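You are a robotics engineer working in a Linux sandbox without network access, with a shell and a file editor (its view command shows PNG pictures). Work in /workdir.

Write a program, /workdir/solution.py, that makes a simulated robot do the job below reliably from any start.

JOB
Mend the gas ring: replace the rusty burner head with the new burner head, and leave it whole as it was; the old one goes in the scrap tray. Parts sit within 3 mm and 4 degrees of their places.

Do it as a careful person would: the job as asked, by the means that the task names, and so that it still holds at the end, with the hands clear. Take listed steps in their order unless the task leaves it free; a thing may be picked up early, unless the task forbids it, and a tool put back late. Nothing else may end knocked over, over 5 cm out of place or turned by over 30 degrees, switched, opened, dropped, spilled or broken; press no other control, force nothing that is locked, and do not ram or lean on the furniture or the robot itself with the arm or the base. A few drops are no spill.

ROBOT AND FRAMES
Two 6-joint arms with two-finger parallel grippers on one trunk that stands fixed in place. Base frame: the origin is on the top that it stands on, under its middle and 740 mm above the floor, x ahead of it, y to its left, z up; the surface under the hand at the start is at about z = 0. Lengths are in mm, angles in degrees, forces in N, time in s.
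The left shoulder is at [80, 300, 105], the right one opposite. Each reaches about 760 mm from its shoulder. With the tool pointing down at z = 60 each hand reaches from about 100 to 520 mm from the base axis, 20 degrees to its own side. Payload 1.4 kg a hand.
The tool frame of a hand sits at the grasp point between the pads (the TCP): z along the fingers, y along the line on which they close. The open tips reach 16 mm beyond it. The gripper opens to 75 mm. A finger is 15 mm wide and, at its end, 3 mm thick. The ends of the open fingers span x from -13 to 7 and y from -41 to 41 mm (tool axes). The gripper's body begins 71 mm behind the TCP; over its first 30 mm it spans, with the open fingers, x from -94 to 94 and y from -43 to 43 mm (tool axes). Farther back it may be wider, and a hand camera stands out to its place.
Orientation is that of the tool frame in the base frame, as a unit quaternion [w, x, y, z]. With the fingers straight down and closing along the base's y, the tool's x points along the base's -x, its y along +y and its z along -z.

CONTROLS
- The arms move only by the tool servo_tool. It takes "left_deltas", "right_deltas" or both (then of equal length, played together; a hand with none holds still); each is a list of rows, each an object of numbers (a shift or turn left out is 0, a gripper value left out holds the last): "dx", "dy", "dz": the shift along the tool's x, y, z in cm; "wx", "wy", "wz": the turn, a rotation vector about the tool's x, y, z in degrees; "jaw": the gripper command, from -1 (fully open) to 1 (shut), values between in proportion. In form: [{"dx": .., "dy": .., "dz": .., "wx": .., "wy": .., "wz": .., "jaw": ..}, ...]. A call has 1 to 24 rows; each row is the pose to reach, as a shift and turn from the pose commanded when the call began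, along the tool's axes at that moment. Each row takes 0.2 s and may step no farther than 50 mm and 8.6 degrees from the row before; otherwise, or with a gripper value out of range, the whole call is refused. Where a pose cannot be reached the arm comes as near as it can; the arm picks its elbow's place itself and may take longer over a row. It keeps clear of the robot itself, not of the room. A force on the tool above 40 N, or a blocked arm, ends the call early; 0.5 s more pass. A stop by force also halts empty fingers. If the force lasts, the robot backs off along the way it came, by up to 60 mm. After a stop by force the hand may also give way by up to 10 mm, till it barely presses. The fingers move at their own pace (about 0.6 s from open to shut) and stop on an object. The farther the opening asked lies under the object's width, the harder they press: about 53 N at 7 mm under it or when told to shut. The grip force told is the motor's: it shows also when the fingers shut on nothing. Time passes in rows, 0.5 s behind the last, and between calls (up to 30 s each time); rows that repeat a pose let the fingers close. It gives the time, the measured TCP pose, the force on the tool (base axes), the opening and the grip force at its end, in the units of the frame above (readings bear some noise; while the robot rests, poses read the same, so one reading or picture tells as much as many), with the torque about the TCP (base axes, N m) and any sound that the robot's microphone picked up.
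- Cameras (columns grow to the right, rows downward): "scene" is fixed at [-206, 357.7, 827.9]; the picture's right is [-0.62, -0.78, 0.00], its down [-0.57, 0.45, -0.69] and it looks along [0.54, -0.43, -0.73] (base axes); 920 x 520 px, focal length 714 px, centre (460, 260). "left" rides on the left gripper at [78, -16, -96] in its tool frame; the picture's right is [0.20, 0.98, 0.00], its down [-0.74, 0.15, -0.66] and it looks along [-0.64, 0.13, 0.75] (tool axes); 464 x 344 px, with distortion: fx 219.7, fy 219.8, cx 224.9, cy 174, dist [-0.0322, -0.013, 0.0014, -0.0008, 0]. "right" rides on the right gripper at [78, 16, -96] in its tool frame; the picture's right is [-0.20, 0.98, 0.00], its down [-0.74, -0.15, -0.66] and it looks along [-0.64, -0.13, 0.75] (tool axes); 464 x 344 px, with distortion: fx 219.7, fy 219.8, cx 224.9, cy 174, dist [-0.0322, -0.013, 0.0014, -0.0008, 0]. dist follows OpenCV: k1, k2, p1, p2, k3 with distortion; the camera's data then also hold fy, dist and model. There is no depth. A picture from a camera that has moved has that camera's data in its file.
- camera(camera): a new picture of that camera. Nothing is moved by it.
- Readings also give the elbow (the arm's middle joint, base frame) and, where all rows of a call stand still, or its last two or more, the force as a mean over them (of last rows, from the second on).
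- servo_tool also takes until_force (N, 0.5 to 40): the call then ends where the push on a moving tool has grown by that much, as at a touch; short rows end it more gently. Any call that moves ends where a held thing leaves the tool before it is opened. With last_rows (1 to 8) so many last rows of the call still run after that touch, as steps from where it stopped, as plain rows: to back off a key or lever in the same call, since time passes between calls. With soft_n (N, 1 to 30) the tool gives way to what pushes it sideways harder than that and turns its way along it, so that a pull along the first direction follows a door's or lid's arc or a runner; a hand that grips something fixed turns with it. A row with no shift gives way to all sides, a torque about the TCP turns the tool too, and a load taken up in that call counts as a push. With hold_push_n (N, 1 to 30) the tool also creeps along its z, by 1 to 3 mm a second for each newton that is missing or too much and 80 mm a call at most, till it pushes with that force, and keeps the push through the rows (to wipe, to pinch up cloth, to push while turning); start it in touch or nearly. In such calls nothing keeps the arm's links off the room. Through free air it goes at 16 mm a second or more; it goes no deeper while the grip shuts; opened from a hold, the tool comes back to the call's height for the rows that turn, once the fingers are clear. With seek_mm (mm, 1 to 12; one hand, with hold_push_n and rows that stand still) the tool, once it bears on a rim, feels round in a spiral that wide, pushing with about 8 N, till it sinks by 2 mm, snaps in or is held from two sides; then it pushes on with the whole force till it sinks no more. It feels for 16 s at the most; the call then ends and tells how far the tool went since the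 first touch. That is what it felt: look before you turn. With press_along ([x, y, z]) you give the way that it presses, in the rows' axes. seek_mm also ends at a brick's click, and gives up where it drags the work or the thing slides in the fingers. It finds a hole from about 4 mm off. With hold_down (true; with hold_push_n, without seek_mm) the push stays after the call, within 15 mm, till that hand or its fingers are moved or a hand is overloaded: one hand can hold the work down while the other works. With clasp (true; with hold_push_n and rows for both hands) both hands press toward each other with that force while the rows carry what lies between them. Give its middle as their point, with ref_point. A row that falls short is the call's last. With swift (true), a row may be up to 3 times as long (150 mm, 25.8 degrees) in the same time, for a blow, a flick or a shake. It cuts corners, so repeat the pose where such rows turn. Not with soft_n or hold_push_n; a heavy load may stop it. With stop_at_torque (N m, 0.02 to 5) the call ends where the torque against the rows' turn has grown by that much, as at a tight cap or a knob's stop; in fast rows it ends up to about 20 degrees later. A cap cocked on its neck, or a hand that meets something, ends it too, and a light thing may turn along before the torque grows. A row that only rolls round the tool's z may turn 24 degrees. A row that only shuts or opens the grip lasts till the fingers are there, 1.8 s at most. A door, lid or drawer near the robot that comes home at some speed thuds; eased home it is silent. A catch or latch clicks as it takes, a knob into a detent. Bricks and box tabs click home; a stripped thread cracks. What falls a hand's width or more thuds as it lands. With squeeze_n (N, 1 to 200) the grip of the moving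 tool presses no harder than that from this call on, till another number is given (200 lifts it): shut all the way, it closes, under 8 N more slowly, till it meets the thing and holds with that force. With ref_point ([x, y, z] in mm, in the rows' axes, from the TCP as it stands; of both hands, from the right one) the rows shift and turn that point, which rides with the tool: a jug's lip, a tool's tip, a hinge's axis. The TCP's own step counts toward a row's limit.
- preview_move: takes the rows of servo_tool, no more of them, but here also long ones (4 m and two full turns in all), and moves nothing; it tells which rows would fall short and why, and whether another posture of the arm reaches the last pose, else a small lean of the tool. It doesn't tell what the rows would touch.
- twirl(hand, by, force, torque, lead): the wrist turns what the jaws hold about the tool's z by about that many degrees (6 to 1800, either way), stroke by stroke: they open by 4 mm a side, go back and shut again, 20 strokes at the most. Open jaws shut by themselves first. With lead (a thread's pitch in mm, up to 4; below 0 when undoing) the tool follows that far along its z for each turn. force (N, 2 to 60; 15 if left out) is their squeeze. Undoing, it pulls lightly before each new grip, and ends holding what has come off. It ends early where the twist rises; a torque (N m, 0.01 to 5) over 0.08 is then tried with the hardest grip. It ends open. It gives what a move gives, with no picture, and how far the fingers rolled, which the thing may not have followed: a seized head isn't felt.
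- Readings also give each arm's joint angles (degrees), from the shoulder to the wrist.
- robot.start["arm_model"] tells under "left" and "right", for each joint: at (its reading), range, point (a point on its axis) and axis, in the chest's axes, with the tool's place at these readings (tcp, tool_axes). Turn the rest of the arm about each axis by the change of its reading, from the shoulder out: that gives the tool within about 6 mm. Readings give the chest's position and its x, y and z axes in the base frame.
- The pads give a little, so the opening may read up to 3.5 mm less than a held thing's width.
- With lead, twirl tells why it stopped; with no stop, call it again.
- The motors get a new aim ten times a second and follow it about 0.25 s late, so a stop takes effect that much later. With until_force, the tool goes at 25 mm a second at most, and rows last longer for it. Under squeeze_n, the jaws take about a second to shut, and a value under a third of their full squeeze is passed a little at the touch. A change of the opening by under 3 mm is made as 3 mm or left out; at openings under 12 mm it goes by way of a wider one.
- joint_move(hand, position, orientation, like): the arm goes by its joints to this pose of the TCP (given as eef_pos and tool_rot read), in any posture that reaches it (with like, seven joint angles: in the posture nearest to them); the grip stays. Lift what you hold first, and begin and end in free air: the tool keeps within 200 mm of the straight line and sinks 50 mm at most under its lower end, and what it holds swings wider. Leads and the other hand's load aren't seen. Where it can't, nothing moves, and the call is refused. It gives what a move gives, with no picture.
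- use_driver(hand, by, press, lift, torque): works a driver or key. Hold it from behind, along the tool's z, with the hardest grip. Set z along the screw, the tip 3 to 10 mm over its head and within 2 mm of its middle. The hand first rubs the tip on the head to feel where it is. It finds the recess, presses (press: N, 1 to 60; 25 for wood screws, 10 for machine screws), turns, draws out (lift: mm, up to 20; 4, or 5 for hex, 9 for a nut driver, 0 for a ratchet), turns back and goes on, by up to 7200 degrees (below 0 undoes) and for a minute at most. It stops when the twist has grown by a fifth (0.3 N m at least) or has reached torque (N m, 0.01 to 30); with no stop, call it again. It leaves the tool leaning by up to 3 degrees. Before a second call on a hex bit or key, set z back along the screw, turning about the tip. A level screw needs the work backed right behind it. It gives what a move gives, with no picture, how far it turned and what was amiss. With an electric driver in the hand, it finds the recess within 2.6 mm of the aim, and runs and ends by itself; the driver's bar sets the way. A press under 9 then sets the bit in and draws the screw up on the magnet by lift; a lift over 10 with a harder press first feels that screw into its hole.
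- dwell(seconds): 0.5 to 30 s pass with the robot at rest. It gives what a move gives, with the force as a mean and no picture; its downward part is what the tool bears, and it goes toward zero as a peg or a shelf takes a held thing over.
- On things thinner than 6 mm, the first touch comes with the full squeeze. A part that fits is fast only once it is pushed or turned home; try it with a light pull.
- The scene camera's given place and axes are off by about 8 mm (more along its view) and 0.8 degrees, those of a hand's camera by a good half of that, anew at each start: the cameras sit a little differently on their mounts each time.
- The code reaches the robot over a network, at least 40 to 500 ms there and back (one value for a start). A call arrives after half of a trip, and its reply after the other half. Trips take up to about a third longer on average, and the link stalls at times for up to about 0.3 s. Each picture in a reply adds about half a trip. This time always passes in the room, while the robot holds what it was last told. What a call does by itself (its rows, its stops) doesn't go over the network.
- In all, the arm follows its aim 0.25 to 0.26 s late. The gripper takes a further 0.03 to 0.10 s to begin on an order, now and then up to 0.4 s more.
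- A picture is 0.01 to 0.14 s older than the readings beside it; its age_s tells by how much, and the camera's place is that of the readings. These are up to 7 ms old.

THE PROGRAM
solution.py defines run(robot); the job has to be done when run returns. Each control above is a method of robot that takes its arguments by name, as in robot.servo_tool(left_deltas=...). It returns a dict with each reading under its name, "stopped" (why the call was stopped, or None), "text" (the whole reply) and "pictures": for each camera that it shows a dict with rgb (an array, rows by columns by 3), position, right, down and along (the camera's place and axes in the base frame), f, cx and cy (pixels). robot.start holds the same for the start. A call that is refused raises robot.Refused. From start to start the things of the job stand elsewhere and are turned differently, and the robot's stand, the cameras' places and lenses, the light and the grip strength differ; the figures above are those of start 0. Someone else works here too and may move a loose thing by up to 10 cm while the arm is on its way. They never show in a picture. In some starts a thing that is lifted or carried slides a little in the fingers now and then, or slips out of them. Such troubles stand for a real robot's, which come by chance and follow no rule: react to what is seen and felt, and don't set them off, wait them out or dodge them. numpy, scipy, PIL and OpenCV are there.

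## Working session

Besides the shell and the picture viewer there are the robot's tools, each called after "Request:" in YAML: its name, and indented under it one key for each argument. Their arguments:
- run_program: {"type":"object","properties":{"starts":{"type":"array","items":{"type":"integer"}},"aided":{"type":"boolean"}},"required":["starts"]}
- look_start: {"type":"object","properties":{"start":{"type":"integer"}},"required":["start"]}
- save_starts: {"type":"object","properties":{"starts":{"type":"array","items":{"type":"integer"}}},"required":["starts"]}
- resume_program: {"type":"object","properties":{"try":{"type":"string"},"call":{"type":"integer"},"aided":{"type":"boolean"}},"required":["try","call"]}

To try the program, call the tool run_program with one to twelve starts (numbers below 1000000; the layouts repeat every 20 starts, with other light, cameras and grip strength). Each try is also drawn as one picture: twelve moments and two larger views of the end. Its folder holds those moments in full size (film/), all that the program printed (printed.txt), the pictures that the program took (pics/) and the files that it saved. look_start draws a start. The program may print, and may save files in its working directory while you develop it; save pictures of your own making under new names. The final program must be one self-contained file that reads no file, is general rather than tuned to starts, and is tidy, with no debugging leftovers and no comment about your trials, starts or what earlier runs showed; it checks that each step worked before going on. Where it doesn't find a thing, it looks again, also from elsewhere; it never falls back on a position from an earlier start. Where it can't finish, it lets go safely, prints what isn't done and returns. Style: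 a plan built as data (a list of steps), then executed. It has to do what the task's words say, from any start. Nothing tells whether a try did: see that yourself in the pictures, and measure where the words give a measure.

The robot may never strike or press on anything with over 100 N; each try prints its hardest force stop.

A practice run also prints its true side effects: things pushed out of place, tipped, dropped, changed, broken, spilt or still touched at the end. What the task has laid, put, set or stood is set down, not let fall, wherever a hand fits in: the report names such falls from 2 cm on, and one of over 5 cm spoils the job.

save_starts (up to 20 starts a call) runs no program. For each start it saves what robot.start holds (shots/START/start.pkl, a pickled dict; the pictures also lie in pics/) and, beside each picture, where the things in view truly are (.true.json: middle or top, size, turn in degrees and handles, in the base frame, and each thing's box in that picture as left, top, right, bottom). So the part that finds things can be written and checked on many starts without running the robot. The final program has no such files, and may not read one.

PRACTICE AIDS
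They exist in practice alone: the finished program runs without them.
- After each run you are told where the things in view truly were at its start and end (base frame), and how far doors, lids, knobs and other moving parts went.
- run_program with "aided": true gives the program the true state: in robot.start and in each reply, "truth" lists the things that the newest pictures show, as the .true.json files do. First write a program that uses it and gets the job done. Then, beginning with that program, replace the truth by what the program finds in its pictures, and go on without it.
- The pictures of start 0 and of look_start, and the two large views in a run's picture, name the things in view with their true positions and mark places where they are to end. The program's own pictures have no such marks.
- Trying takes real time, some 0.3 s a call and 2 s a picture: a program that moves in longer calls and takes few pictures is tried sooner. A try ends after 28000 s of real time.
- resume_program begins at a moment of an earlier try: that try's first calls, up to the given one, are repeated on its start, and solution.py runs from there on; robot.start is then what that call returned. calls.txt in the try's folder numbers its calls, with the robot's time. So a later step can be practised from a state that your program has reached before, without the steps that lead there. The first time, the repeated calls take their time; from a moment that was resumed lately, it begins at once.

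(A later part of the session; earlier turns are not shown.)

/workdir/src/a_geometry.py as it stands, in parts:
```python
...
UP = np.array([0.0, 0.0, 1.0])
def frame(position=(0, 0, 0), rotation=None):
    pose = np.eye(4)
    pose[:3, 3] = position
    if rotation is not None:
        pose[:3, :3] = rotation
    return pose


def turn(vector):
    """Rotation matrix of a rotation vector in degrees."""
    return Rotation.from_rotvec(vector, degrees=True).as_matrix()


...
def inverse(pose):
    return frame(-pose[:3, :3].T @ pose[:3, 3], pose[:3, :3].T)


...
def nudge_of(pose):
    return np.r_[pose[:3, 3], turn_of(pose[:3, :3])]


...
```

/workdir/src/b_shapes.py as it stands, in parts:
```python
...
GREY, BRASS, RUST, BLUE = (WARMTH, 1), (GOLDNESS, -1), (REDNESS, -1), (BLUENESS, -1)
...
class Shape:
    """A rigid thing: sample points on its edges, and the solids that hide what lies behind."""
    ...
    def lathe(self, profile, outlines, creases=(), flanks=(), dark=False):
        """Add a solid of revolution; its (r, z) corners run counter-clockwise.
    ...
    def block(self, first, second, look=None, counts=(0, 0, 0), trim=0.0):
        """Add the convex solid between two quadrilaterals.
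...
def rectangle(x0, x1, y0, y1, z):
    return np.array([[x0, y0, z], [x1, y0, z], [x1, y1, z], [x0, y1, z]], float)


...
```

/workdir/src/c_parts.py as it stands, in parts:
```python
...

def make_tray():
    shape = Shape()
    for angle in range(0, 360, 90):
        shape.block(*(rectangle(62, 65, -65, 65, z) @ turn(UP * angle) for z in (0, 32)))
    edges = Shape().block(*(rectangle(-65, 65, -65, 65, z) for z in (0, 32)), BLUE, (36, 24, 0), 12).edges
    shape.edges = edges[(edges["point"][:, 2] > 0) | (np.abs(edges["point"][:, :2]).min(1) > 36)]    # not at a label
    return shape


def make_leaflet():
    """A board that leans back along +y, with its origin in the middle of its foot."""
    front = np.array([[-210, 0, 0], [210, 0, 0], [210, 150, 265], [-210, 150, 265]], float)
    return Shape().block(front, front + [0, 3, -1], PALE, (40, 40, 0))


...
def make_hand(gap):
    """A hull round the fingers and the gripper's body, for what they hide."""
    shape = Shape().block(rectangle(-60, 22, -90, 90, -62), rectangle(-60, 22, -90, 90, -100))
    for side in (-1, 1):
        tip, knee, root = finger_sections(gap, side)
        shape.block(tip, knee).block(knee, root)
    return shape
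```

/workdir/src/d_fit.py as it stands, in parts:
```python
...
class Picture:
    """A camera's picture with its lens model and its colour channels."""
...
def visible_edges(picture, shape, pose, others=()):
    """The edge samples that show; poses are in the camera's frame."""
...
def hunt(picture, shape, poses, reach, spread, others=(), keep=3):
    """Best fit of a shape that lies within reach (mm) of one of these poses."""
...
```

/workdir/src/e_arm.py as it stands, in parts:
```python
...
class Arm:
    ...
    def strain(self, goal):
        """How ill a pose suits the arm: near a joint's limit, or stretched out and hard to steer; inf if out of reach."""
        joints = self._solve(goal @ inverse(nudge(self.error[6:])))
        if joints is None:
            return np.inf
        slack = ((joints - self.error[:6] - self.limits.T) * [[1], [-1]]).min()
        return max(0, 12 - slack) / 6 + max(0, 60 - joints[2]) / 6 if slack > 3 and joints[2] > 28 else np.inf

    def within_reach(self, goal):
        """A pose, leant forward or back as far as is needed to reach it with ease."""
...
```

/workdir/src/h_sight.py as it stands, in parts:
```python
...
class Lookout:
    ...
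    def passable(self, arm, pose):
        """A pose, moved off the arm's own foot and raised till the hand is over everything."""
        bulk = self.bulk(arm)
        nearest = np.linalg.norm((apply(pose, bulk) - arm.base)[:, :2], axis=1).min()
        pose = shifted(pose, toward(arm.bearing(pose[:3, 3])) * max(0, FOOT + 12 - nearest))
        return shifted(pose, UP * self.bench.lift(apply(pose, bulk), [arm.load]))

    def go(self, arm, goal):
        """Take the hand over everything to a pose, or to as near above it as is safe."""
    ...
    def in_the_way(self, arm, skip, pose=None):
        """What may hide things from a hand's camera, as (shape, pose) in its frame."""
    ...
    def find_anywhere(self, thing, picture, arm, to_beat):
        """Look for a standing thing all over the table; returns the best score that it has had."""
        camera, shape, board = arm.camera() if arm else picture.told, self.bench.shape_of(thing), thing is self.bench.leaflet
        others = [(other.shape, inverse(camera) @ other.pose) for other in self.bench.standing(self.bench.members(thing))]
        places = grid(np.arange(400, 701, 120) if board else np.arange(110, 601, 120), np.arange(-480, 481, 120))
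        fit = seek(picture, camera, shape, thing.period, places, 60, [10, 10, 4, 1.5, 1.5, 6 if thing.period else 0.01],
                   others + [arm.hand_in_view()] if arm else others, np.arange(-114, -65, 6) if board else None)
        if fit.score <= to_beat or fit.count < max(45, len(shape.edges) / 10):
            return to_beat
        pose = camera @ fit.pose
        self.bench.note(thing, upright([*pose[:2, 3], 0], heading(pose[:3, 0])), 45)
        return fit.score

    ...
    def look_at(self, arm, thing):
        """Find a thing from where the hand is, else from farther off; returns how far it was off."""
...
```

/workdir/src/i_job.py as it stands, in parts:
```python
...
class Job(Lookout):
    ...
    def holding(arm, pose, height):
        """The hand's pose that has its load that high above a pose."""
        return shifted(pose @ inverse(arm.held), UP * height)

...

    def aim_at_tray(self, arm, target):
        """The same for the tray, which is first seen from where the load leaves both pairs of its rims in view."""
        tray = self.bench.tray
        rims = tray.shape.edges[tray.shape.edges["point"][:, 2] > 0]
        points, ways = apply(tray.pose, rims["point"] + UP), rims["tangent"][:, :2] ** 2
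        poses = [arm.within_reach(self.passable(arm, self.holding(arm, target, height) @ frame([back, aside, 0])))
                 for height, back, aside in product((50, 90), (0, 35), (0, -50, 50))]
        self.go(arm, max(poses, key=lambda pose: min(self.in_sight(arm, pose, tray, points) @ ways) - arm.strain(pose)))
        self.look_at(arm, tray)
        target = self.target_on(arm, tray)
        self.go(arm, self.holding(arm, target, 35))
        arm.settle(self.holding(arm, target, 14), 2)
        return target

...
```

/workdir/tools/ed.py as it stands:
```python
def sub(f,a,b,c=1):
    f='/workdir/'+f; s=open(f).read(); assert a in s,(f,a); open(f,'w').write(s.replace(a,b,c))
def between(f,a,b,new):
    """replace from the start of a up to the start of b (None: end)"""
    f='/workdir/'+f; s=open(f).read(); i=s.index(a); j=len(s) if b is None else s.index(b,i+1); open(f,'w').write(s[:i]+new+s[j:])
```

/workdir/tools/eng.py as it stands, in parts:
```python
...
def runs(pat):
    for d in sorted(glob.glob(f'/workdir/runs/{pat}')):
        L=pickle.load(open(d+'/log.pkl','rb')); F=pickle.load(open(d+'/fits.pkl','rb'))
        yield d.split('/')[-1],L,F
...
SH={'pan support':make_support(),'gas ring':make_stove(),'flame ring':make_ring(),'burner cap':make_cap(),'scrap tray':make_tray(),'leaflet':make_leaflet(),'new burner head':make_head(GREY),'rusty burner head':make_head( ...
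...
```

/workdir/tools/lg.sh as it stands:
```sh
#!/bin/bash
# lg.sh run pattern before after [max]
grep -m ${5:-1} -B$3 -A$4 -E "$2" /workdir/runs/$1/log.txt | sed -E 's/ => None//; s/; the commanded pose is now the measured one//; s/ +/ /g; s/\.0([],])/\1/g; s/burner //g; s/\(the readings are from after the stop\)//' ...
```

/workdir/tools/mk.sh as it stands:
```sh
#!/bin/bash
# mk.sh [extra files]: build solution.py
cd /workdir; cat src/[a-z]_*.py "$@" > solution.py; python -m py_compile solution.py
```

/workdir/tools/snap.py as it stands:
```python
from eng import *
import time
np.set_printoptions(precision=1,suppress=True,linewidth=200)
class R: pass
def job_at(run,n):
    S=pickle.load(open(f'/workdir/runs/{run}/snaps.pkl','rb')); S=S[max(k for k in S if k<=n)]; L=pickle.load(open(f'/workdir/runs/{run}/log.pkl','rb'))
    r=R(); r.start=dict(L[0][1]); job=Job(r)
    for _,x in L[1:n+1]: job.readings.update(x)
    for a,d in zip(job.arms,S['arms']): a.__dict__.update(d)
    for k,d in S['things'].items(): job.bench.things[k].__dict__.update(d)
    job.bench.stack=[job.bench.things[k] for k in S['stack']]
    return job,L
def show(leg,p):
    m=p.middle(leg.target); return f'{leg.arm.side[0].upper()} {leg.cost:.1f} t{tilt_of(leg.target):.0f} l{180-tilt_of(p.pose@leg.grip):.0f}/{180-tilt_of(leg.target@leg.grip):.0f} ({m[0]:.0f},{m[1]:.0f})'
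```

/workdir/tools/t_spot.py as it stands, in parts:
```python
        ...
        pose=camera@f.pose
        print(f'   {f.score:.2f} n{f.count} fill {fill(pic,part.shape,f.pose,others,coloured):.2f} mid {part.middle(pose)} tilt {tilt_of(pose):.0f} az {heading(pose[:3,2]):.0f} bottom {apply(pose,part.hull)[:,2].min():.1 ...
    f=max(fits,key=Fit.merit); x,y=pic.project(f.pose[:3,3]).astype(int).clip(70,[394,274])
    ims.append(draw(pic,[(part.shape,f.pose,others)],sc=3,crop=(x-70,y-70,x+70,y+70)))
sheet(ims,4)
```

View /tmp/a.png

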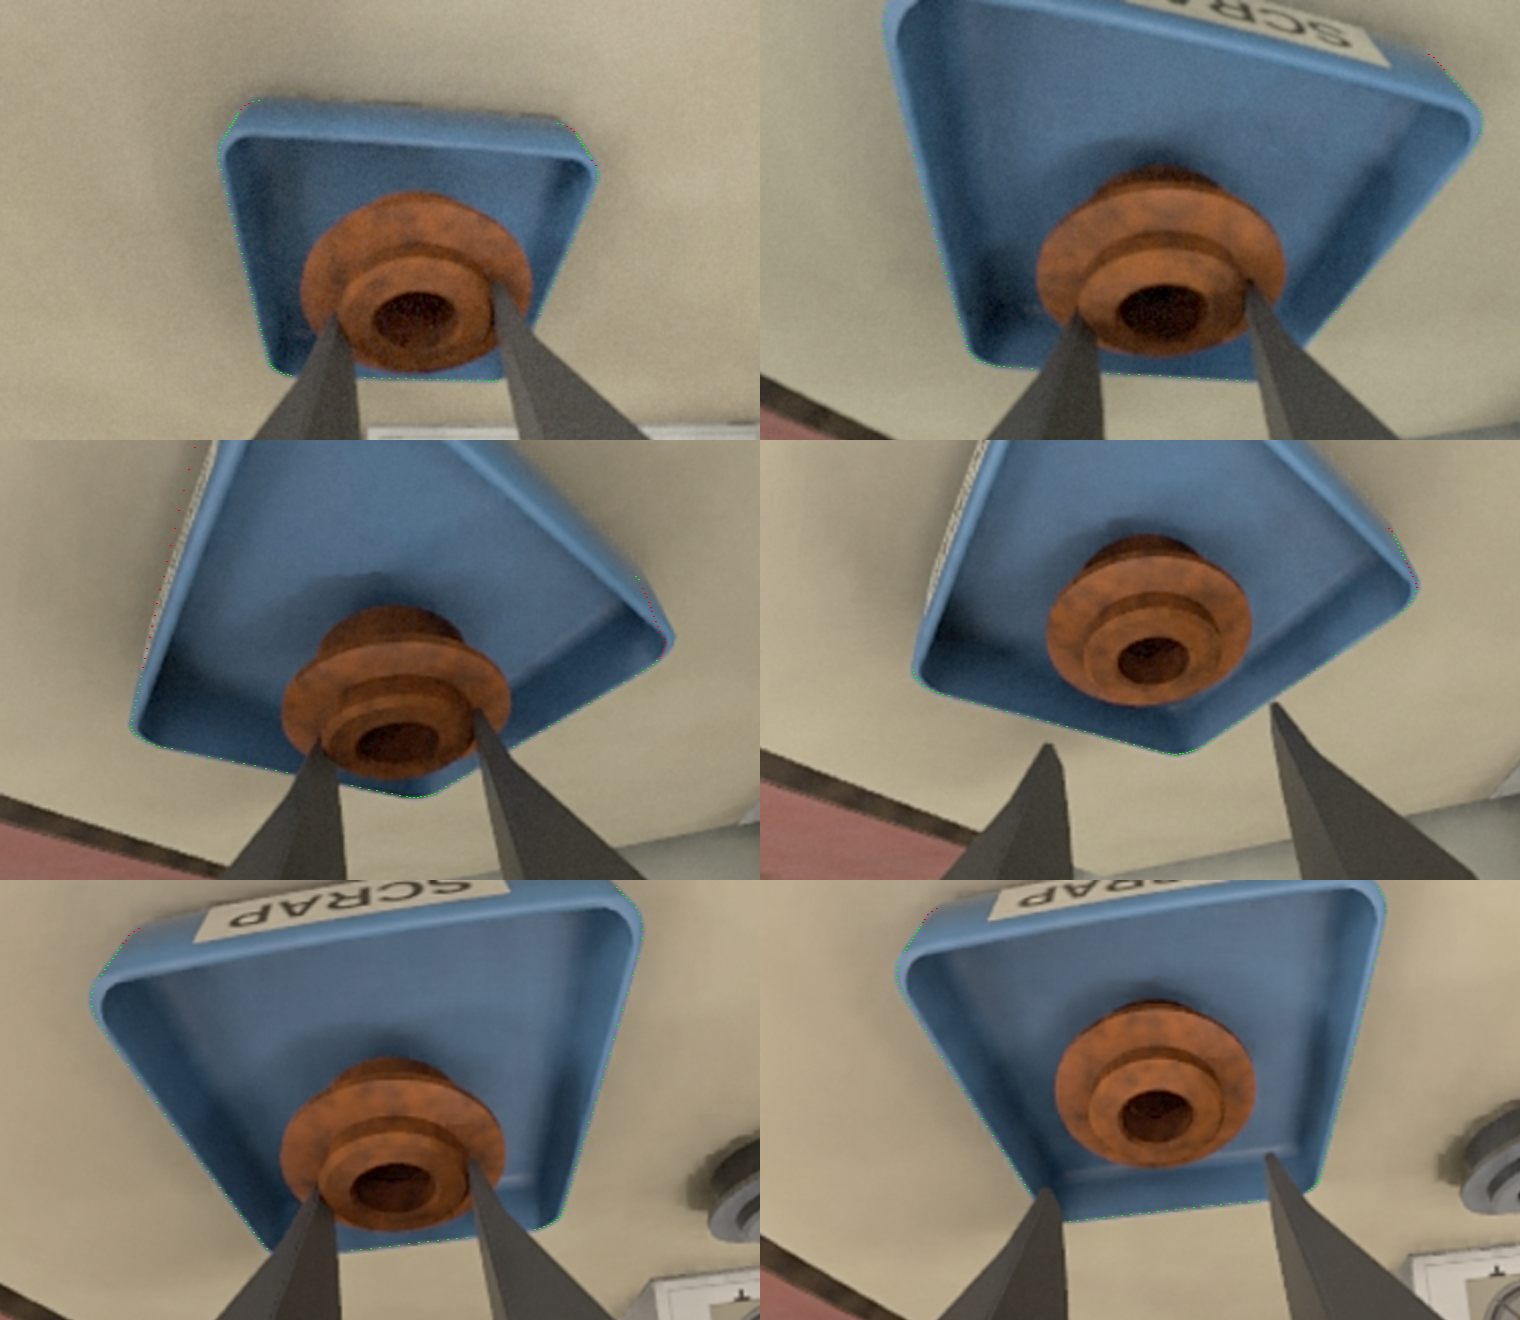

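```bash
cd /workdir/tools && export OMP_NUM_THREADS=1 OPENBLAS_NUM_THREADS=1 && python - <<'EOF'
from ed import *
between('src/c_parts.py','def make_tray():','def make_leaflet','''def make_tray():
    shape = Shape()
    for angle in range(0, 360, 90):
        shape.block(*(rectangle(62, 65, -53, 53, z) @ turn(UP * angle) for z in (0, 32)))
    sides = Shape().block(*(rectangle(-65, 65, -65, 65, z) for z in (0, 32)), BLUE, (0, 24, 0), 12).edges
    corners = Shape().lathe([(0, 9), (12, 9), (12, 32), (0, 32)], {1: BLUE, 2: BLUE}, flanks=[1]).edges
    corners["point"][:, :2] += np.copysign(53, corners["point"][:, :2])
    shape.edges = np.concatenate([sides, corners[corners["point"][:, 2] > 9]])
    return shape


''')
sub('src/h_sight.py','len(shape.edges) / 10','len(shape.edges) / 16')
between('src/i_job.py','    def aim_at_tray(self','        self.look_at(arm, tray)','''    def aim_at_tray(self, arm, target):
        """The same for the tray, which is first seen from where the load hides least of it."""
        tray = self.bench.tray

        def showing(pose):
            seen = inverse(pose @ arm.mount) @ tray.pose
            return len(visible_edges(arm.lens, tray.shape, seen, self.in_the_way(arm, [tray], pose))) - 3 * arm.strain(pose)

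        self.go(arm, max((arm.within_reach(self.passable(arm, self.holding(arm, target, height) @ frame([back, aside, 0])))
                          for height, back, aside in product((50, 90), (0, 35, 70), (0, -50, 50))), key=showing))
''')
EOF
cat det3.py | head -30; cat > t_tray2.py <<'EOF'
from eng import *
np.set_printoptions(precision=1,suppress=True,linewidth=200)
rng=np.random.default_rng(0); R=[]
for pat in ('017*','018*','019*'):
  for run,L,F in runs(pat):
    xs=[x for x in F if x[1]=='scrap tray' and x[-1]=='recognise']
    if not xs: continue
    x=max([y for y in xs if y[0]==xs[0][0]],key=lambda y:(y[3]-.45)*y[4]); h=list(L[x[0]][1]['pictures'])[0]; pic=Picture(L[x[0]][1]['pictures'][h])
    oth=[(make_hand(47) if n=='hand' else SH[n],p) for n,p in x[5]]
    f=hunt(pic,SH['scrap tray'],[x[2]@frame([a,b,0]) for a in(-20,20) for b in(-20,20)],26,[10,10,6,2.5,2.5,5],oth,8)
    print(run[1:],f'{x[3]:.2f} n{x[4]} -> {f.score:.2f} n{f.count} w{np.linalg.eigvalsh(f.weight[:2,:2])[0]:.0f}',nudge_of(inverse(x[2])@f.pose)[:3])
EOF
python t_tray2.py
```

```text
from eng import *
import time
from multiprocessing import Pool
cv2.setNumThreads(1)
class R: pass
def one(s):
    d=load(s); r=R(); r.start=d; j=Job(r); p=Picture(d['pictures']['scene']); t=truth(s); out=f'{s:2d}'; t0=time.time()
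    for th in list(j.bench.things.values())[:4]:
        sc=j.find_anywhere(th,p,None,0.3); n='pan support' if th is j.bench.stove else th.name
        W=upright([*t[n]['centre'][:2],0],t[n]['yaw'])@frame([0,-96*(n=='leaflet'),0])
        out+=f' {n[:4]} {sc:.2f} '+('--' if th.pose is None else f'e{apart(th.pose[:3,3],W[:3,3]):.0f}')
    return out+f' {time.time()-t0:.0f}s'
if __name__=='__main__':
    for r in Pool(2).imap(one,range(20)): print(r)
17_start46 0.82 n58 -> 0.94 n92 w10 [-0.3  4.8  1.1]
17_start47 0.80 n52 -> 0.98 n60 w8 [-0.8  3.9  1.1]
17_start48 0.81 n64 -> 0.89 n95 w15 [-3.8  0.3  1. ]
17_start49 0.81 n72 -> 0.92 n89 w20 [-3.1  0.3  0.8]
17_start50 0.75 n72 -> 0.88 n95 w18 [-3.  -0.2  0.2]
17_start51 0.82 n76 -> 0.89 n92 w11 [-0.3 -0.   0.1]
17_start52 0.82 n59 -> 0.91 n100 w45 [-1.8  0.1  0.9]
17_start53 0.74 n78 -> 0.84 n95 w15 [-0.3 -0.1  0.3]
17_start54 0.79 n66 -> 0.84 n104 w13 [-0.2  3.9  0.7]
17_start55 0.85 n48 -> 0.96 n69 w9 [0.4 3.7 1.5]
18_start56 0.81 n57 -> 0.92 n87 w22 [0.1 3.4 0.5]
18_start57 0.71 n58 -> 0.86 n93 w14 [0.2 4.  0.6]
18_start58 0.82 n63 -> 0.90 n109 w32 [-0.   0.2  0. ]
18_start59 0.70 n71 -> 0.81 n98 w12 [-3.1 -0.2  0.3]
18_start60 0.87 n71 -> 0.93 n95 w19 [-2.6  0.2  0.5]
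18_start61 0.79 n73 -> 0.91 n104 w22 [ 0.2  2.5 -0.1]
18_start62 0.88 n58 -> 0.96 n84 w17 [3.2 2.  2.4]
18_start63 0.95 n35 -> 0.91 n75 w21 [2.5 2.6 2.2]
18_start64 0.91 n60 -> 0.92 n100 w13 [-2.6  0.3  0.5]
18_start65 0.89 n56 -> 0.95 n80 w22 [-12.   -0.   -0.2]
18_start66 0.84 n50 -> 0.91 n83 w23 [3.9 0.3 1.1]
18_start67 0.79 n71 -> 0.95 n107 w18 [-0.1  1.4  0.4]
19_start56 0.98 n47 -> 0.87 n71 w8 [ 3.5 -0.8  1.3]
19_start65 0.89 n56 -> 0.95 n80 w24 [-12.1  -0.2  -0.8]
```

```bash
cd /workdir/tools && export OMP_NUM_THREADS=1 OPENBLAS_NUM_THREADS=1 && python det3.py; grep -h find_anywhere ../runs/01[6-8]*/log.txt | awk '{for(i=1;i<=NF;i++) if($i=="=>") print $4,$5,$(i+1)}' | sort -k1,1 -k3,3n | awk '{c[$1]++; if(c[$1]<=4) print}'
```

```text
 0 leaf 0.80 e14 pan  0.70 e8 scra 0.80 e12 new  0.82 e5 14s
 1 leaf 0.85 e25 pan  0.83 e21 scra 0.59 e15 new  0.46 e163 15s
 2 leaf 0.72 e15 pan  0.89 e12 scra 0.93 e15 new  0.81 e9 15s
 3 leaf 0.61 e32 pan  0.80 e24 scra 0.80 e11 new  0.87 e19 15s
 4 leaf 0.75 e26 pan  0.91 e19 scra 0.78 e24 new  0.54 e14 13s
 5 leaf 0.71 e7 pan  0.62 e7 scra 0.73 e6 new  0.83 e8 14s
 6 leaf 0.82 e21 pan  0.87 e20 scra 0.37 e28 new  0.85 e16 14s
 7 leaf 0.67 e23 pan  0.83 e19 scra 0.91 e29 new  0.86 e23 14s
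 8 leaf 0.72 e10 pan  0.91 e10 scra 0.30 -- new  0.79 e9 14s
 9 leaf 0.54 e32 pan  0.66 e7 scra 0.78 e30 new  0.74 e17 13s
10 leaf 0.77 e19 pan  0.86 e14 scra 0.82 e10 new  0.84 e13 14s
11 leaf 0.61 e17 pan  0.91 e22 scra 0.52 e14 new  0.84 e15 14s
12 leaf 0.95 e16 pan  0.91 e13 scra 0.66 e9 new  0.82 e12 14s
13 leaf 0.79 e23 pan  0.87 e23 scra 0.30 e31 new  0.82 e21 13s
14 leaf 0.75 e8 pan  0.89 e8 scra 0.30 -- new  0.83 e8 15s
15 leaf 0.88 e19 pan  0.72 e16 scra 0.99 e26 new  0.90 e15 15s
16 leaf 0.74 e15 pan  0.86 e23 scra 0.66 e2 new  0.75 e2 14s
17 leaf 0.60 e24 pan  0.87 e22 scra 0.93 e16 new  0.77 e12 15s
18 leaf 0.75 e50 pan  0.89 e35 scra 0.89 e33 new  0.65 e33 13s
19 leaf 0.74 e35 pan  0.86 e24 scra 0.99 e30 new  0.85 e26 14s
gas ring 0.70
gas ring 0.70
gas ring 0.71
gas ring 0.73
leaflet None 0.62
leaflet None 0.62
leaflet None 0.63
leaflet None 0.65
new burner 0.30
new burner 0.30
new burner 0.57
new burner 0.57
scrap tray 0.30
scrap tray 0.30
scrap tray 0.30
scrap tray 0.30
```

```bash
cd /workdir; tools/mk.sh exp/dbg.py
```

```text
(no output)
```

Request:
run_program:
  starts: [68,69,70,71,72,73,74,75,76,77,78,79]

```text
start 68: the program ran to its end; ended at 1364 s after 420 calls; force stops 0; side effects: none; picture: runs/020_start68/film.png
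truly, at the start (base frame, mm): gas ring middle [264.0, 9.0, 39.0], turned -47.0 degrees; new burner head middle [470.0, -277.0, 17.0], turned -75.0 degrees; flame ring middle [255.0, 1.0, 94.0], turned -47.0 degrees; burner cap middle [255.0, 1.0, 99.0], turned -47.0 degrees; pan support middle [255.0, 1.0, 93.0], turned -47.0 degrees; rusty burner head middle [255.0, 1.0, 79.0], turned -47.0 degrees; scrap tray top [520.0, -412.0, 4.0], turned -88.0 degrees; scrap tray middle [520.0, -412.0, 16.0], turned -88.0 degrees; gas ring knob middle [209.0, -123.0, 34.0], turned to 0.0 degrees (shut 0.0, open 90.0); leaflet middle [589.0, 74.0, 133.0], turned -84.0 degrees
truly, at the end (base frame, mm): gas ring middle [264.0, 9.0, 39.0], turned -47.0 degrees; new burner head middle [256.0, 1.0, 79.0], turned 57.0 degrees; flame ring middle [255.0, 1.0, 94.0], turned -45.0 degrees; burner cap middle [256.0, 2.0, 99.0], turned -46.0 degrees; pan support middle [255.0, 2.0, 93.0], turned -47.0 degrees; rusty burner head middle [521.0, -412.0, 21.0], turned -117.0 degrees; scrap tray top [520.0, -412.0, 4.0], turned -88.0 degrees; scrap tray middle [520.0, -412.0, 16.0], turned -88.0 degrees; gas ring knob middle [209.0, -123.0, 34.0], turned to 0.0 degrees (shut 0.0, open 90.0); leaflet middle [589.0, 74.0, 133.0], turned -84.0 degrees
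truly, parts that move: gas ring knob turns from 0 (shut) to 90 (open) degrees: 0 at the start, 0 to 0 on the way, 0 at the end
Trouble: the right arm was stopped: stopped in row 5 (right hand): the held thing left the tool; the commanded pose is now the measured one.
Trouble: the pan support was not found.
Trouble: the pan support was not found.

start 69: the program ran to its end; ended at 488 s after 313 calls; force stops 0; side effects: none; picture: runs/020_start69/film.png
truly, at the start (base frame, mm): gas ring middle [264.0, 97.0, 39.0], turned -107.0 degrees; new burner head middle [343.0, -162.0, 17.0], turned 147.0 degrees; flame ring middle [252.0, 100.0, 94.0], turned -107.0 degrees; burner cap middle [252.0, 100.0, 99.0], turned -107.0 degrees; pan support middle [252.0, 100.0, 93.0], turned -107.0 degrees; rusty burner head middle [252.0, 100.0, 79.0], turned -107.0 degrees; scrap tray top [373.0, -311.0, 4.0], turned -92.0 degrees; scrap tray middle [373.0, -311.0, 16.0], turned -92.0 degrees; gas ring knob middle [122.0, 76.0, 34.0], turned to 0.0 degrees (shut 0.0, open 90.0); leaflet middle [608.0, 0.0, 133.0], turned -85.0 degrees
truly, at the end (base frame, mm): gas ring middle [264.0, 97.0, 39.0], turned -107.0 degrees; new burner head middle [253.0, 100.0, 79.0], turned -140.0 degrees; flame ring middle [254.0, 99.0, 94.0], turned -111.0 degrees; burner cap middle [253.0, 100.0, 99.0], turned 34.0 degrees; pan support middle [254.0, 99.0, 93.0], turned -107.0 degrees; rusty burner head middle [375.0, -312.0, 21.0], turned -178.0 degrees; scrap tray top [373.0, -311.0, 4.0], turned -92.0 degrees; scrap tray middle [373.0, -311.0, 16.0], turned -92.0 degrees; gas ring knob middle [122.0, 76.0, 34.0], turned to 0.0 degrees (shut 0.0, open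 90.0)
truly, parts that move: gas ring knob turns from 0 (shut) to 90 (open) degrees: 0 at the start, 0 to 0 on the way, 0 at the end
Trouble: the left arm was stopped: stopped in row 18 (left hand): the held thing left the tool; the commanded pose is now the measured one.

start 70: the program ran to its end; ended at 491 s after 346 calls; force stops 0; side effects: none; picture: runs/020_start70/film.png
truly, at the start (base frame, mm): gas ring middle [381.0, 97.0, 39.0], turned -88.0 degrees; new burner head middle [136.0, 3.0, 17.0], turned 54.0 degrees; flame ring middle [369.0, 97.0, 94.0], turned -88.0 degrees; burner cap middle [369.0, 97.0, 99.0], turned -88.0 degrees; pan support middle [369.0, 97.0, 93.0], turned -88.0 degrees; rusty burner head middle [369.0, 97.0, 79.0], turned -88.0 degrees; scrap tray top [416.0, -308.0, 4.0], turned 82.0 degrees; scrap tray middle [416.0, -308.0, 16.0], turned 82.0 degrees; gas ring knob middle [253.0, 32.0, 34.0], turned to 0.0 degrees (shut 0.0, open 90.0); leaflet middle [630.0, 34.0, 133.0], turned -88.0 degrees
truly, at the end (base frame, mm): gas ring middle [381.0, 97.0, 39.0], turned -88.0 degrees; new burner head middle [369.0, 97.0, 79.0], turned 145.0 degrees; flame ring middle [368.0, 98.0, 94.0], turned -126.0 degrees; burner cap middle [369.0, 98.0, 99.0], turned -90.0 degrees; pan support middle [368.0, 96.0, 93.0], turned -88.0 degrees; rusty burner head middle [416.0, -310.0, 21.0], turned 170.0 degrees; scrap tray top [416.0, -308.0, 4.0], turned 82.0 degrees; scrap tray middle [416.0, -308.0, 16.0], turned 82.0 degrees; gas ring knob middle [253.0, 32.0, 34.0], turned to 0.0 degrees (shut 0.0, open 90.0)
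truly, parts that move: gas ring knob turns from 0 (shut) to 90 (open) degrees: 0 at the start, 0 to 0 on the way, 0 at the end
Trouble: the left arm was stopped: stopped in row 5 (left hand): the held thing left the tool; the commanded pose is now the measured one.
Trouble: the left arm was stopped: stopped in row 6 (left hand): the held thing left the tool; the commanded pose is now the measured one.
Trouble: the left arm was stopped: stopped in row 1 (left hand): the held thing left the tool; the commanded pose is now the measured one.

start 71: the program ran to its end; ended at 411 s after 224 calls; force stops 0; side effects: none; picture: runs/020_start71/film.png
truly, at the start (base frame, mm): gas ring middle [297.0, 107.0, 39.0], turned -31.0 degrees; new burner head middle [161.0, -125.0, 17.0], turned -87.0 degrees; flame ring middle [291.0, 97.0, 94.0], turned -31.0 degrees; burner cap middle [291.0, 97.0, 99.0], turned -31.0 degrees; pan support middle [291.0, 97.0, 93.0], turned -31.0 degrees; rusty burner head middle [291.0, 97.0, 79.0], turned -31.0 degrees; scrap tray top [434.0, -329.0, 4.0], turned -104.0 degrees; scrap tray middle [434.0, -329.0, 16.0], turned -104.0 degrees; gas ring knob middle [282.0, -35.0, 34.0], turned to 0.0 degrees (shut 0.0, open 90.0); leaflet middle [608.0, -2.0, 133.0], turned -81.0 degrees
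truly, at the end (base frame, mm): gas ring middle [297.0, 107.0, 39.0], turned -31.0 degrees; new burner head middle [291.0, 96.0, 79.0], turned -73.0 degrees; flame ring middle [291.0, 96.0, 94.0], turned -38.0 degrees; burner cap middle [291.0, 97.0, 99.0], turned -30.0 degrees; pan support middle [291.0, 96.0, 93.0], turned -31.0 degrees; rusty burner head middle [435.0, -328.0, 21.0], turned -98.0 degrees; scrap tray top [434.0, -329.0, 4.0], turned -104.0 degrees; scrap tray middle [434.0, -329.0, 16.0], turned -104.0 degrees; gas ring knob middle [282.0, -35.0, 34.0], turned to 0.0 degrees (shut 0.0, open 90.0)
truly, parts that move: gas ring knob turns from 0 (shut) to 90 (open) degrees: 0 at the start, 0 to 0 on the way, 0 at the end

start 72: the program ran to its end; ended at 378 s after 260 calls; force stops 0; side effects: none; picture: runs/020_start72/film.png
truly, at the start (base frame, mm): gas ring middle [314.0, 215.0, 39.0], turned -113.0 degrees; new burner head middle [379.0, -14.0, 17.0], turned -79.0 degrees; flame ring middle [303.0, 219.0, 94.0], turned -113.0 degrees; burner cap middle [303.0, 219.0, 99.0], turned -113.0 degrees; pan support middle [303.0, 219.0, 93.0], turned -113.0 degrees; rusty burner head middle [303.0, 219.0, 79.0], turned -113.0 degrees; scrap tray middle [247.0, -238.0, 16.0], turned -58.0 degrees; gas ring knob middle [171.0, 210.0, 34.0], turned to 0.0 degrees (shut 0.0, open 90.0); leaflet middle [586.0, 100.0, 133.0], turned -90.0 degrees
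truly, at the end (base frame, mm): gas ring middle [314.0, 215.0, 39.0], turned -113.0 degrees; new burner head middle [304.0, 219.0, 79.0], turned -52.0 degrees; flame ring middle [304.0, 219.0, 94.0], turned -116.0 degrees; burner cap middle [303.0, 220.0, 99.0], turned -114.0 degrees; pan support middle [304.0, 219.0, 93.0], turned -113.0 degrees; rusty burner head middle [247.0, -239.0, 21.0], turned 87.0 degrees; scrap tray middle [247.0, -238.0, 16.0], turned -58.0 degrees; gas ring knob middle [171.0, 210.0, 34.0], turned to 0.0 degrees (shut 0.0, open 90.0); leaflet middle [586.0, 100.0, 133.0], turned -90.0 degrees
truly, parts that move: gas ring knob turns from 0 (shut) to 90 (open) degrees: 0 at the start, 0 to 0 on the way, 0 at the end

start 73: the program ran to its end; ended at 338 s after 252 calls; force stops 0; side effects: none; picture: runs/020_start73/film.png
truly, at the start (base frame, mm): gas ring middle [321.0, 112.0, 39.0], turned -76.0 degrees; new burner head middle [290.0, -115.0, 17.0], turned -176.0 degrees; flame ring middle [309.0, 109.0, 94.0], turned -76.0 degrees; burner cap middle [309.0, 109.0, 99.0], turned -76.0 degrees; pan support middle [309.0, 109.0, 93.0], turned -76.0 degrees; rusty burner head middle [309.0, 109.0, 79.0], turned -76.0 degrees; scrap tray middle [488.0, -207.0, 16.0], turned -95.0 degrees; leaflet middle [637.0, 97.0, 133.0], turned -91.0 degrees; gas ring knob middle [209.0, 21.0, 34.0], turned to 0.0 degrees (shut 0.0, open 90.0)
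truly, at the end (base frame, mm): gas ring middle [321.0, 112.0, 39.0], turned -76.0 degrees; new burner head middle [309.0, 109.0, 79.0], turned -70.0 degrees; flame ring middle [309.0, 110.0, 94.0], turned -87.0 degrees; burner cap middle [309.0, 109.0, 99.0], turned -75.0 degrees; pan support middle [309.0, 108.0, 93.0], turned -76.0 degrees; rusty burner head middle [490.0, -210.0, 21.0], turned -125.0 degrees; scrap tray top [488.0, -207.0, 4.0], turned -95.0 degrees; scrap tray middle [488.0, -207.0, 16.0], turned -95.0 degrees; gas ring knob middle [210.0, 21.0, 34.0], turned to 0.0 degrees (shut 0.0, open 90.0); leaflet middle [637.0, 97.0, 133.0], turned -91.0 degrees
truly, parts that move: gas ring knob turns from 0 (shut) to 90 (open) degrees: 0 at the start, 0 to 0 on the way, 0 at the end

start 74: the program ran to its end; ended at 350 s after 249 calls; force stops 0; side effects: none; picture: runs/020_start74/film.png
truly, at the start (base frame, mm): gas ring middle [314.0, 94.0, 39.0], turned -68.0 degrees; new burner head middle [446.0, -156.0, 17.0], turned -106.0 degrees; flame ring middle [303.0, 89.0, 94.0], turned -68.0 degrees; burner cap middle [303.0, 89.0, 99.0], turned -68.0 degrees; pan support middle [303.0, 89.0, 93.0], turned -68.0 degrees; rusty burner head middle [303.0, 89.0, 79.0], turned -68.0 degrees; scrap tray top [439.0, -290.0, 4.0], turned -82.0 degrees; scrap tray middle [439.0, -290.0, 16.0], turned -82.0 degrees; leaflet middle [589.0, 129.0, 133.0], turned -89.0 degrees; gas ring knob middle [215.0, -10.0, 34.0], turned to 0.0 degrees (shut 0.0, open 90.0)
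truly, at the end (base frame, mm): gas ring middle [314.0, 94.0, 39.0], turned -68.0 degrees; new burner head middle [303.0, 89.0, 79.0], turned -70.0 degrees; flame ring middle [304.0, 88.0, 94.0], turned -63.0 degrees; burner cap middle [303.0, 88.0, 99.0], turned -68.0 degrees; pan support middle [304.0, 88.0, 93.0], turned -68.0 degrees; rusty burner head middle [441.0, -292.0, 21.0], turned -122.0 degrees; scrap tray top [439.0, -290.0, 4.0], turned -82.0 degrees; scrap tray middle [439.0, -290.0, 16.0], turned -82.0 degrees; leaflet middle [589.0, 129.0, 133.0], turned -89.0 degrees; gas ring knob middle [215.0, -10.0, 34.0], turned to 0.0 degrees (shut 0.0, open 90.0)
truly, parts that move: gas ring knob turns from 0 (shut) to 90 (open) degrees: 0 at the start, 0 to 0 on the way, 0 at the end

start 75: the program ran to its end; ended at 429 s after 292 calls; force stops 0; side effects: none; picture: runs/020_start75/film.png
truly, at the start (base frame, mm): gas ring middle [280.0, 262.0, 39.0], turned -73.0 degrees; new burner head middle [110.0, -14.0, 17.0], turned -32.0 degrees; flame ring middle [268.0, 258.0, 94.0], turned -73.0 degrees; burner cap middle [268.0, 258.0, 99.0], turned -73.0 degrees; pan support middle [269.0, 257.0, 93.0], turned -70.0 degrees; rusty burner head middle [268.0, 258.0, 79.0], turned -73.0 degrees; scrap tray top [467.0, -214.0, 4.0], turned -59.0 degrees; scrap tray middle [467.0, -214.0, 16.0], turned -59.0 degrees; leaflet middle [567.0, 113.0, 133.0], turned -94.0 degrees; gas ring knob middle [173.0, 166.0, 34.0], turned to 0.0 degrees (shut 0.0, open 90.0)
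truly, at the end (base frame, mm): gas ring middle [280.0, 262.0, 39.0], turned -73.0 degrees; new burner head middle [268.0, 259.0, 79.0], turned 77.0 degrees; flame ring middle [268.0, 259.0, 94.0], turned -81.0 degrees; burner cap middle [269.0, 259.0, 99.0], turned -75.0 degrees; pan support middle [270.0, 258.0, 93.0], turned -73.0 degrees; rusty burner head middle [468.0, -218.0, 21.0], turned 107.0 degrees; scrap tray top [467.0, -214.0, 4.0], turned -59.0 degrees; gas ring knob middle [173.0, 166.0, 34.0], turned to 0.0 degrees (shut 0.0, open 90.0); scrap tray middle [467.0, -214.0, 16.0], turned -59.0 degrees; leaflet middle [567.0, 113.0, 133.0], turned -94.0 degrees; bamboo tube middle [332.0, -760.0, 35.0], turned -120.0 degrees; tube lid middle [242.0, -750.0, 15.0], turned 90.0 degrees; bamboo tube middle [422.0, -760.0, 35.0], turned -170.0 degrees
truly, parts that move: gas ring knob turns from 0 (shut) to 90 (open) degrees: 0 at the start, 0 to 0 on the way, 0 at the end

start 76: the program ran to its end; ended at 315 s after 243 calls; force stops 0; side effects: none; picture: runs/020_start76/film.png
truly, at the start (base frame, mm): gas ring middle [288.0, 107.0, 39.0], turned -51.0 degrees; new burner head middle [335.0, -157.0, 17.0], turned 150.0 degrees; flame ring middle [278.0, 99.0, 94.0], turned -51.0 degrees; burner cap middle [278.0, 99.0, 99.0], turned -51.0 degrees; pan support middle [278.0, 99.0, 93.0], turned -51.0 degrees; rusty burner head middle [278.0, 99.0, 79.0], turned -51.0 degrees; scrap tray top [507.0, -285.0, 4.0], turned -110.0 degrees; scrap tray middle [507.0, -285.0, 16.0], turned -110.0 degrees; leaflet middle [594.0, 132.0, 133.0], turned -92.0 degrees; gas ring knob middle [225.0, -22.0, 34.0], turned to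 0.0 degrees (shut 0.0, open 90.0)
truly, at the end (base frame, mm): gas ring middle [288.0, 107.0, 39.0], turned -51.0 degrees; new burner head middle [279.0, 100.0, 79.0], turned -177.0 degrees; flame ring middle [278.0, 99.0, 94.0], turned -53.0 degrees; burner cap middle [279.0, 99.0, 99.0], turned -51.0 degrees; pan support middle [280.0, 98.0, 93.0], turned -51.0 degrees; rusty burner head middle [509.0, -285.0, 21.0], turned -112.0 degrees; scrap tray top [507.0, -285.0, 4.0], turned -110.0 degrees; scrap tray middle [507.0, -285.0, 16.0], turned -110.0 degrees; gas ring knob middle [225.0, -22.0, 34.0], turned to 0.0 degrees (shut 0.0, open 90.0); leaflet middle [594.0, 132.0, 133.0], turned -92.0 degrees
truly, parts that move: gas ring knob turns from 0 (shut) to 90 (open) degrees: 0 at the start, 0 to 0 on the way, 0 at the end

start 77: the program ran to its end; ended at 322 s after 241 calls; force stops 0; side effects: none; picture: runs/020_start77/film.png
truly, at the start (base frame, mm): gas ring middle [308.0, 106.0, 39.0], turned -113.0 degrees; new burner head middle [197.0, -130.0, 17.0], turned 26.0 degrees; flame ring middle [297.0, 111.0, 94.0], turned -113.0 degrees; burner cap middle [297.0, 111.0, 99.0], turned -113.0 degrees; pan support middle [297.0, 111.0, 93.0], turned -113.0 degrees; rusty burner head middle [297.0, 111.0, 79.0], turned -113.0 degrees; scrap tray top [433.0, -260.0, 4.0], turned -100.0 degrees; scrap tray middle [433.0, -260.0, 16.0], turned -100.0 degrees; leaflet middle [622.0, 229.0, 133.0], turned -88.0 degrees; gas ring knob middle [165.0, 101.0, 34.0], turned to 0.0 degrees (shut 0.0, open 90.0)
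truly, at the end (base frame, mm): gas ring middle [308.0, 106.0, 39.0], turned -113.0 degrees; new burner head middle [298.0, 110.0, 79.0], turned 93.0 degrees; flame ring middle [297.0, 109.0, 94.0], turned -120.0 degrees; burner cap middle [297.0, 110.0, 99.0], turned -112.0 degrees; pan support middle [297.0, 109.0, 93.0], turned -113.0 degrees; rusty burner head middle [436.0, -261.0, 21.0], turned -169.0 degrees; scrap tray top [433.0, -260.0, 4.0], turned -100.0 degrees; scrap tray middle [433.0, -260.0, 16.0], turned -100.0 degrees; gas ring knob middle [165.0, 101.0, 34.0], turned to 0.0 degrees (shut 0.0, open 90.0); leaflet middle [622.0, 229.0, 133.0], turned -88.0 degrees; tube lid middle [292.0, -750.0, 15.0], turned 90.0 degrees; bamboo tube middle [382.0, -760.0, 35.0], turned -120.0 degrees
truly, parts that move: gas ring knob turns from 0 (shut) to 90 (open) degrees: 0 at the start, 0 to 0 on the way, 0 at the end

start 78: the program ran to its end; ended at 420 s after 247 calls; force stops 0; side effects: none; picture: runs/020_start78/film.png
truly, at the start (base frame, mm): gas ring middle [247.0, 17.0, 39.0], turned -110.0 degrees; new burner head middle [279.0, -221.0, 17.0], turned -133.0 degrees; flame ring middle [236.0, 21.0, 94.0], turned -110.0 degrees; burner cap middle [236.0, 21.0, 99.0], turned -110.0 degrees; pan support middle [236.0, 21.0, 93.0], turned -110.0 degrees; rusty burner head middle [236.0, 21.0, 79.0], turned -110.0 degrees; scrap tray top [481.0, -292.0, 4.0], turned -116.0 degrees; scrap tray middle [481.0, -292.0, 16.0], turned -116.0 degrees; leaflet middle [612.0, 151.0, 133.0], turned -95.0 degrees; gas ring knob middle [104.0, 6.0, 34.0], turned to 0.0 degrees (shut 0.0, open 90.0)
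truly, at the end (base frame, mm): gas ring middle [247.0, 17.0, 39.0], turned -110.0 degrees; new burner head middle [236.0, 21.0, 79.0], turned -64.0 degrees; flame ring middle [235.0, 20.0, 94.0], turned -107.0 degrees; burner cap middle [235.0, 21.0, 99.0], turned -107.0 degrees; pan support middle [236.0, 19.0, 93.0], turned -110.0 degrees; rusty burner head middle [481.0, -294.0, 21.0], turned -169.0 degrees; scrap tray top [481.0, -292.0, 4.0], turned -116.0 degrees; scrap tray middle [481.0, -292.0, 16.0], turned -116.0 degrees; leaflet middle [612.0, 151.0, 133.0], turned -95.0 degrees; gas ring knob middle [104.0, 6.0, 34.0], turned to 0.0 degrees (shut 0.0, open 90.0)
truly, parts that move: gas ring knob turns from 0 (shut) to 90 (open) degrees: 0 at the start, 0 to 0 on the way, 0 at the end

start 79: the program ran to its end; ended at 508 s after 355 calls; force stops 0; side effects: none; picture: runs/020_start79/film.png
truly, at the start (base frame, mm): gas ring middle [299.0, 166.0, 39.0], turned -98.0 degrees; new burner head middle [165.0, -25.0, 17.0], turned 176.0 degrees; flame ring middle [288.0, 167.0, 94.0], turned -98.0 degrees; burner cap middle [288.0, 167.0, 99.0], turned -98.0 degrees; pan support middle [288.0, 167.0, 93.0], turned -98.0 degrees; rusty burner head middle [288.0, 167.0, 79.0], turned -98.0 degrees; scrap tray top [319.0, -248.0, 4.0], turned -80.0 degrees; scrap tray middle [319.0, -248.0, 16.0], turned -80.0 degrees; leaflet middle [609.0, 80.0, 133.0], turned -89.0 degrees; gas ring knob middle [162.0, 125.0, 34.0], turned to 0.0 degrees (shut 0.0, open 90.0)
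truly, at the end (base frame, mm): gas ring middle [299.0, 166.0, 39.0], turned -98.0 degrees; new burner head middle [288.0, 168.0, 79.0], turned -102.0 degrees; flame ring middle [288.0, 166.0, 94.0], turned -93.0 degrees; burner cap middle [287.0, 168.0, 99.0], turned -71.0 degrees; pan support middle [290.0, 167.0, 93.0], turned -99.0 degrees; rusty burner head middle [320.0, -246.0, 21.0], turned -157.0 degrees; scrap tray top [319.0, -247.0, 4.0], turned -80.0 degrees; scrap tray middle [319.0, -247.0, 16.0], turned -80.0 degrees; gas ring knob middle [162.0, 125.0, 34.0], turned to 0.0 degrees (shut 0.0, open 90.0); tube lid middle [292.0, -750.0, 15.0], turned 90.0 degrees; bamboo tube middle [382.0, -760.0, 35.0], turned -120.0 degrees; bamboo tube middle [472.0, -760.0, 35.0], turned -170.0 degrees
truly, parts that move: gas ring knob turns from 0 (shut) to 90 (open) degrees: 0 at the start, 0 to 0 on the way, 0 at the end
Trouble: the left arm was stopped: stopped in row 10 (left hand): the held thing left the tool; the commanded pose is now the measured one.
```

```bash
cd /workdir; tools/lg.sh 020_start68 'lose pan' 5 22 | cut -c1-170;  tools/lg.sh 020_start68 'confirm pan support => True' 8 3 | cut -c1-170
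```

```text
[17 t42] measure_load right Fit(0.80 n243 w83) [244.2 -5.7 75.2] yaw129.2 tilt1.3 held [-32.6 -0.2 64.8] gap 4.8 
[17 t42] pick pan support None => right 
[17 t42] onward right None => Leg(2.9 right lean 9 -> [ 280. -349.] tilt 0) 
[19 t45] !! servo_tool stopped in row 5 (right hand): the held thing left the tool {}
[19 t45] FAILURE in go the right arm was stopped: stopped in row 5 (right hand): the held thing left the tool
[19 t45] lose pan support [250.1 -76.1 130. ] yaw124.9 tilt0.7 
[20 t46] jaws 26 => 26.10 at [ 241.5 -116.7 189.1] F[0.4, -0.3, 0.4] gap 26.1
[21 t48] !! servo_tool None {'right hand out of reach, approached as far as the arm can': 'row 5 (row 5: joint 4 at its end (1 is at the shoulder); short by 8.0 mm and 0.
[21 t48] let_go right 
[22 t49] jaws 75 => 74.40 at [ 242.2 -115.8 214.4] F[-0.4, 0.7, -0.6] gap 74.4
[23 t51] go right [233.7 -98.9 201. ] yaw-130.8 tilt168.0 at [ 232.9 -100.5 199.8] F[0.2, 0.1, 0.2] gap 74.4
[24 t51] spot right pan support => Fit(0.85 n262 w87) 
[25 t66] go right [229.6 -24.3 205.9] yaw146.8 tilt164.3 at [229.4 -24.1 206.4] F[-0.5, -0.6, -1] gap 74.4
[26 t66] recognise right gas ring => True Fit(0.63 n604 w70) [252. -0.2 -0. ] yaw128.9 tilt0.0 resid [-0.2 -0.5 -0.6 -0.4 -0.2 0. ] 
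[26 t66] spot right pan support 
[26 t66] confirm pan support => False 
[28 t81] go right [253.8 -64.7 201. ] yaw-81.2 tilt168.0 at [255.6 -65.2 199.6] F[-0.8, -1, -0.5] gap 74.4
[29 t81] spot right pan support 
[31 t100] go right [ 262.5 -102.1 165.1] yaw134.3 tilt168.0 at [ 261.2 -100.4 164.5] F[1, 0.9, 1.4] gap 74.4
[32 t100] spot right pan support 
[33 t116] go right [ 185.2 -130.1 171. ] yaw-126.4 tilt168.0 at [ 186.2 -130.5 168.9] F[-0.1, -0.6, -0.2] gap 74.4
[34 t116] spot right pan support => Fit(0.93 n265 w41) 
[35 t133] go right [230.3 -27.9 206.9] yaw146.4 tilt164.4 at [228.9 -28. 208.7] F[-0.7, -2.6, -1.6] gap 74.4
[36 t133] recognise right gas ring => True Fit(0.65 n602 w72) [252.4 -0.9 -0. ] yaw128.9 tilt0.0 resid [-0.1 -0.3 -0.3 -0.2 -0.1 -0. ] 
[36 t133] spot right pan support 
[36 t133] confirm pan support => False 
[37 t145] go right [ 300.5 -105.7 165.1] yaw-141.1 tilt168.0 at [ 300.4 -105.5 163.2] F[-1, -0.5, -0.5] gap 74.4
[38 t145] spot right pan support 
[178 t1043] go left [294.7 385.4 185. ] yaw-160.0 tilt164.0 at [296. 384.2 184.5] F[-1, -0.6, -1.8] gap 75.0
[179 t1047] go right [233.7 -98.9 201. ] yaw-130.8 tilt168.0 at [ 233.4 -101.4 198. ] F[-0.7, -1.8, -1.5] gap 74.4
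[180 t1047] spot right pan support => Fit(0.72 n266 w51) 
[181 t1064] go right [228.1 -24.6 206.4] yaw147.7 tilt166.1 at [227.6 -24. 206.5] F[-0.1, -1.5, -2] gap 74.4
[182 t1064] recognise right gas ring => True Fit(0.62 n606 w70) [250.1 -2.2 -0. ] yaw130.5 tilt0.0 resid [ 0.2 0. 0.4 -0.1 -0.1 -0. ] 
[182 t1064] spot right pan support => Fit(0.90 n285 w81) 
[182 t1064] fit_near right pan support [249.5 -35.9 67.7] yaw39.5 tilt4.5 16 10,10,3 => Fit(0.90 n285 w81) 
[182 t1064] judge pan support FALLEN [250.6 -41. 98.6] tilt 4 
[182 t1064] confirm pan support => True 
[182 t1064] search pan support 
[182 t1064] plan pan support,None,cap,None 8
[182 t1064] next_leg pan support None left,right => Leg(6.4 right lean 10 -> [ 268. -409.] tilt 0) 
```

```bash
cd /workdir/tools && export OMP_NUM_THREADS=1 OPENBLAS_NUM_THREADS=1 && sed -e 's/\.clip(70,\[394,274\])//; s/,sc=3,crop=(x-70,y-70,x+70,y+70)/,sc=1/; s/sheet(ims,4)/sheet(ims,3)/; s/tilt_of(pose):.0f} az/tilt_of(pose):.0f} yaw {wrap(heading(pose[:3,0]),90):.0f} az/' t_spot.py > t_spot1.py && python t_spot1.py 020_start68 "pan support" 250 -41 24 26 29 32 36 38
```

```text
24 -> 0.56 3.5s
   0.56 n243 fill 0.87 mid [253.4 -35.1  92.6] tilt 2 yaw 35 az -172 bottom 58.8 w 32.0
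   0.24 n265 fill 0.40 mid [234.9 -41.2 127.3] tilt 9 yaw 31 az 29 bottom 83.3 w 12.0
26 -> 0.89 3.5s
   0.89 n294 fill 0.86 mid [252.3 -34.   99.1] tilt 6 yaw 37 az -92 bottom 58.4 w 80.4
   0.48 n289 fill 0.77 mid [248.8 -35.1 101. ] tilt 8 yaw 40 az -97 bottom 58.3 w 26.1
29 -> None 3.5s
   0.43 n248 fill 0.79 mid [255.3 -40.5  96. ] tilt 8 yaw 43 az -23 bottom 52.4 w 24.4
   0.41 n270 fill 0.74 mid [256.  -41.3 100.4] tilt 11 yaw 42 az -50 bottom 53.2 w 22.7
32 -> 0.93 4.3s
   0.93 n178 fill 0.89 mid [259.5 -36.6  97.8] tilt 5 yaw 37 az -101 bottom 58.5 w 84.3
   0.39 n180 fill 0.70 mid [268.4 -33.1  92.2] tilt 3 yaw 31 az -69 bottom 57.0 w 16.5
   0.14 n175 fill 0.16 mid [248.1 -55.1 154.7] tilt 26 yaw -34 az 89 bottom 87.3 w 28.1
36 -> None 3.7s
   0.48 n290 fill 0.77 mid [249.  -35.3 100.9] tilt 8 yaw 40 az -97 bottom 58.3 w 27.6
   0.48 n290 fill 0.77 mid [249.  -35.3 100.9] tilt 8 yaw 40 az -97 bottom 58.3 w 27.2
38 -> None 4.7s
   0.30 n192 fill 0.58 mid [242.1 -33.5 105.9] tilt 10 yaw 30 az 60 bottom 59.9 w 14.1
   0.25 n190 fill 0.41 mid [236.9 -56.8 121.5] tilt 1 yaw 30 az 24 bottom 88.8 w 13.6
   0.16 n112 fill 0.26 mid [238.6 -75.2 159. ] tilt 159 yaw 28 az -95 bottom 95.8 w 4.6
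```

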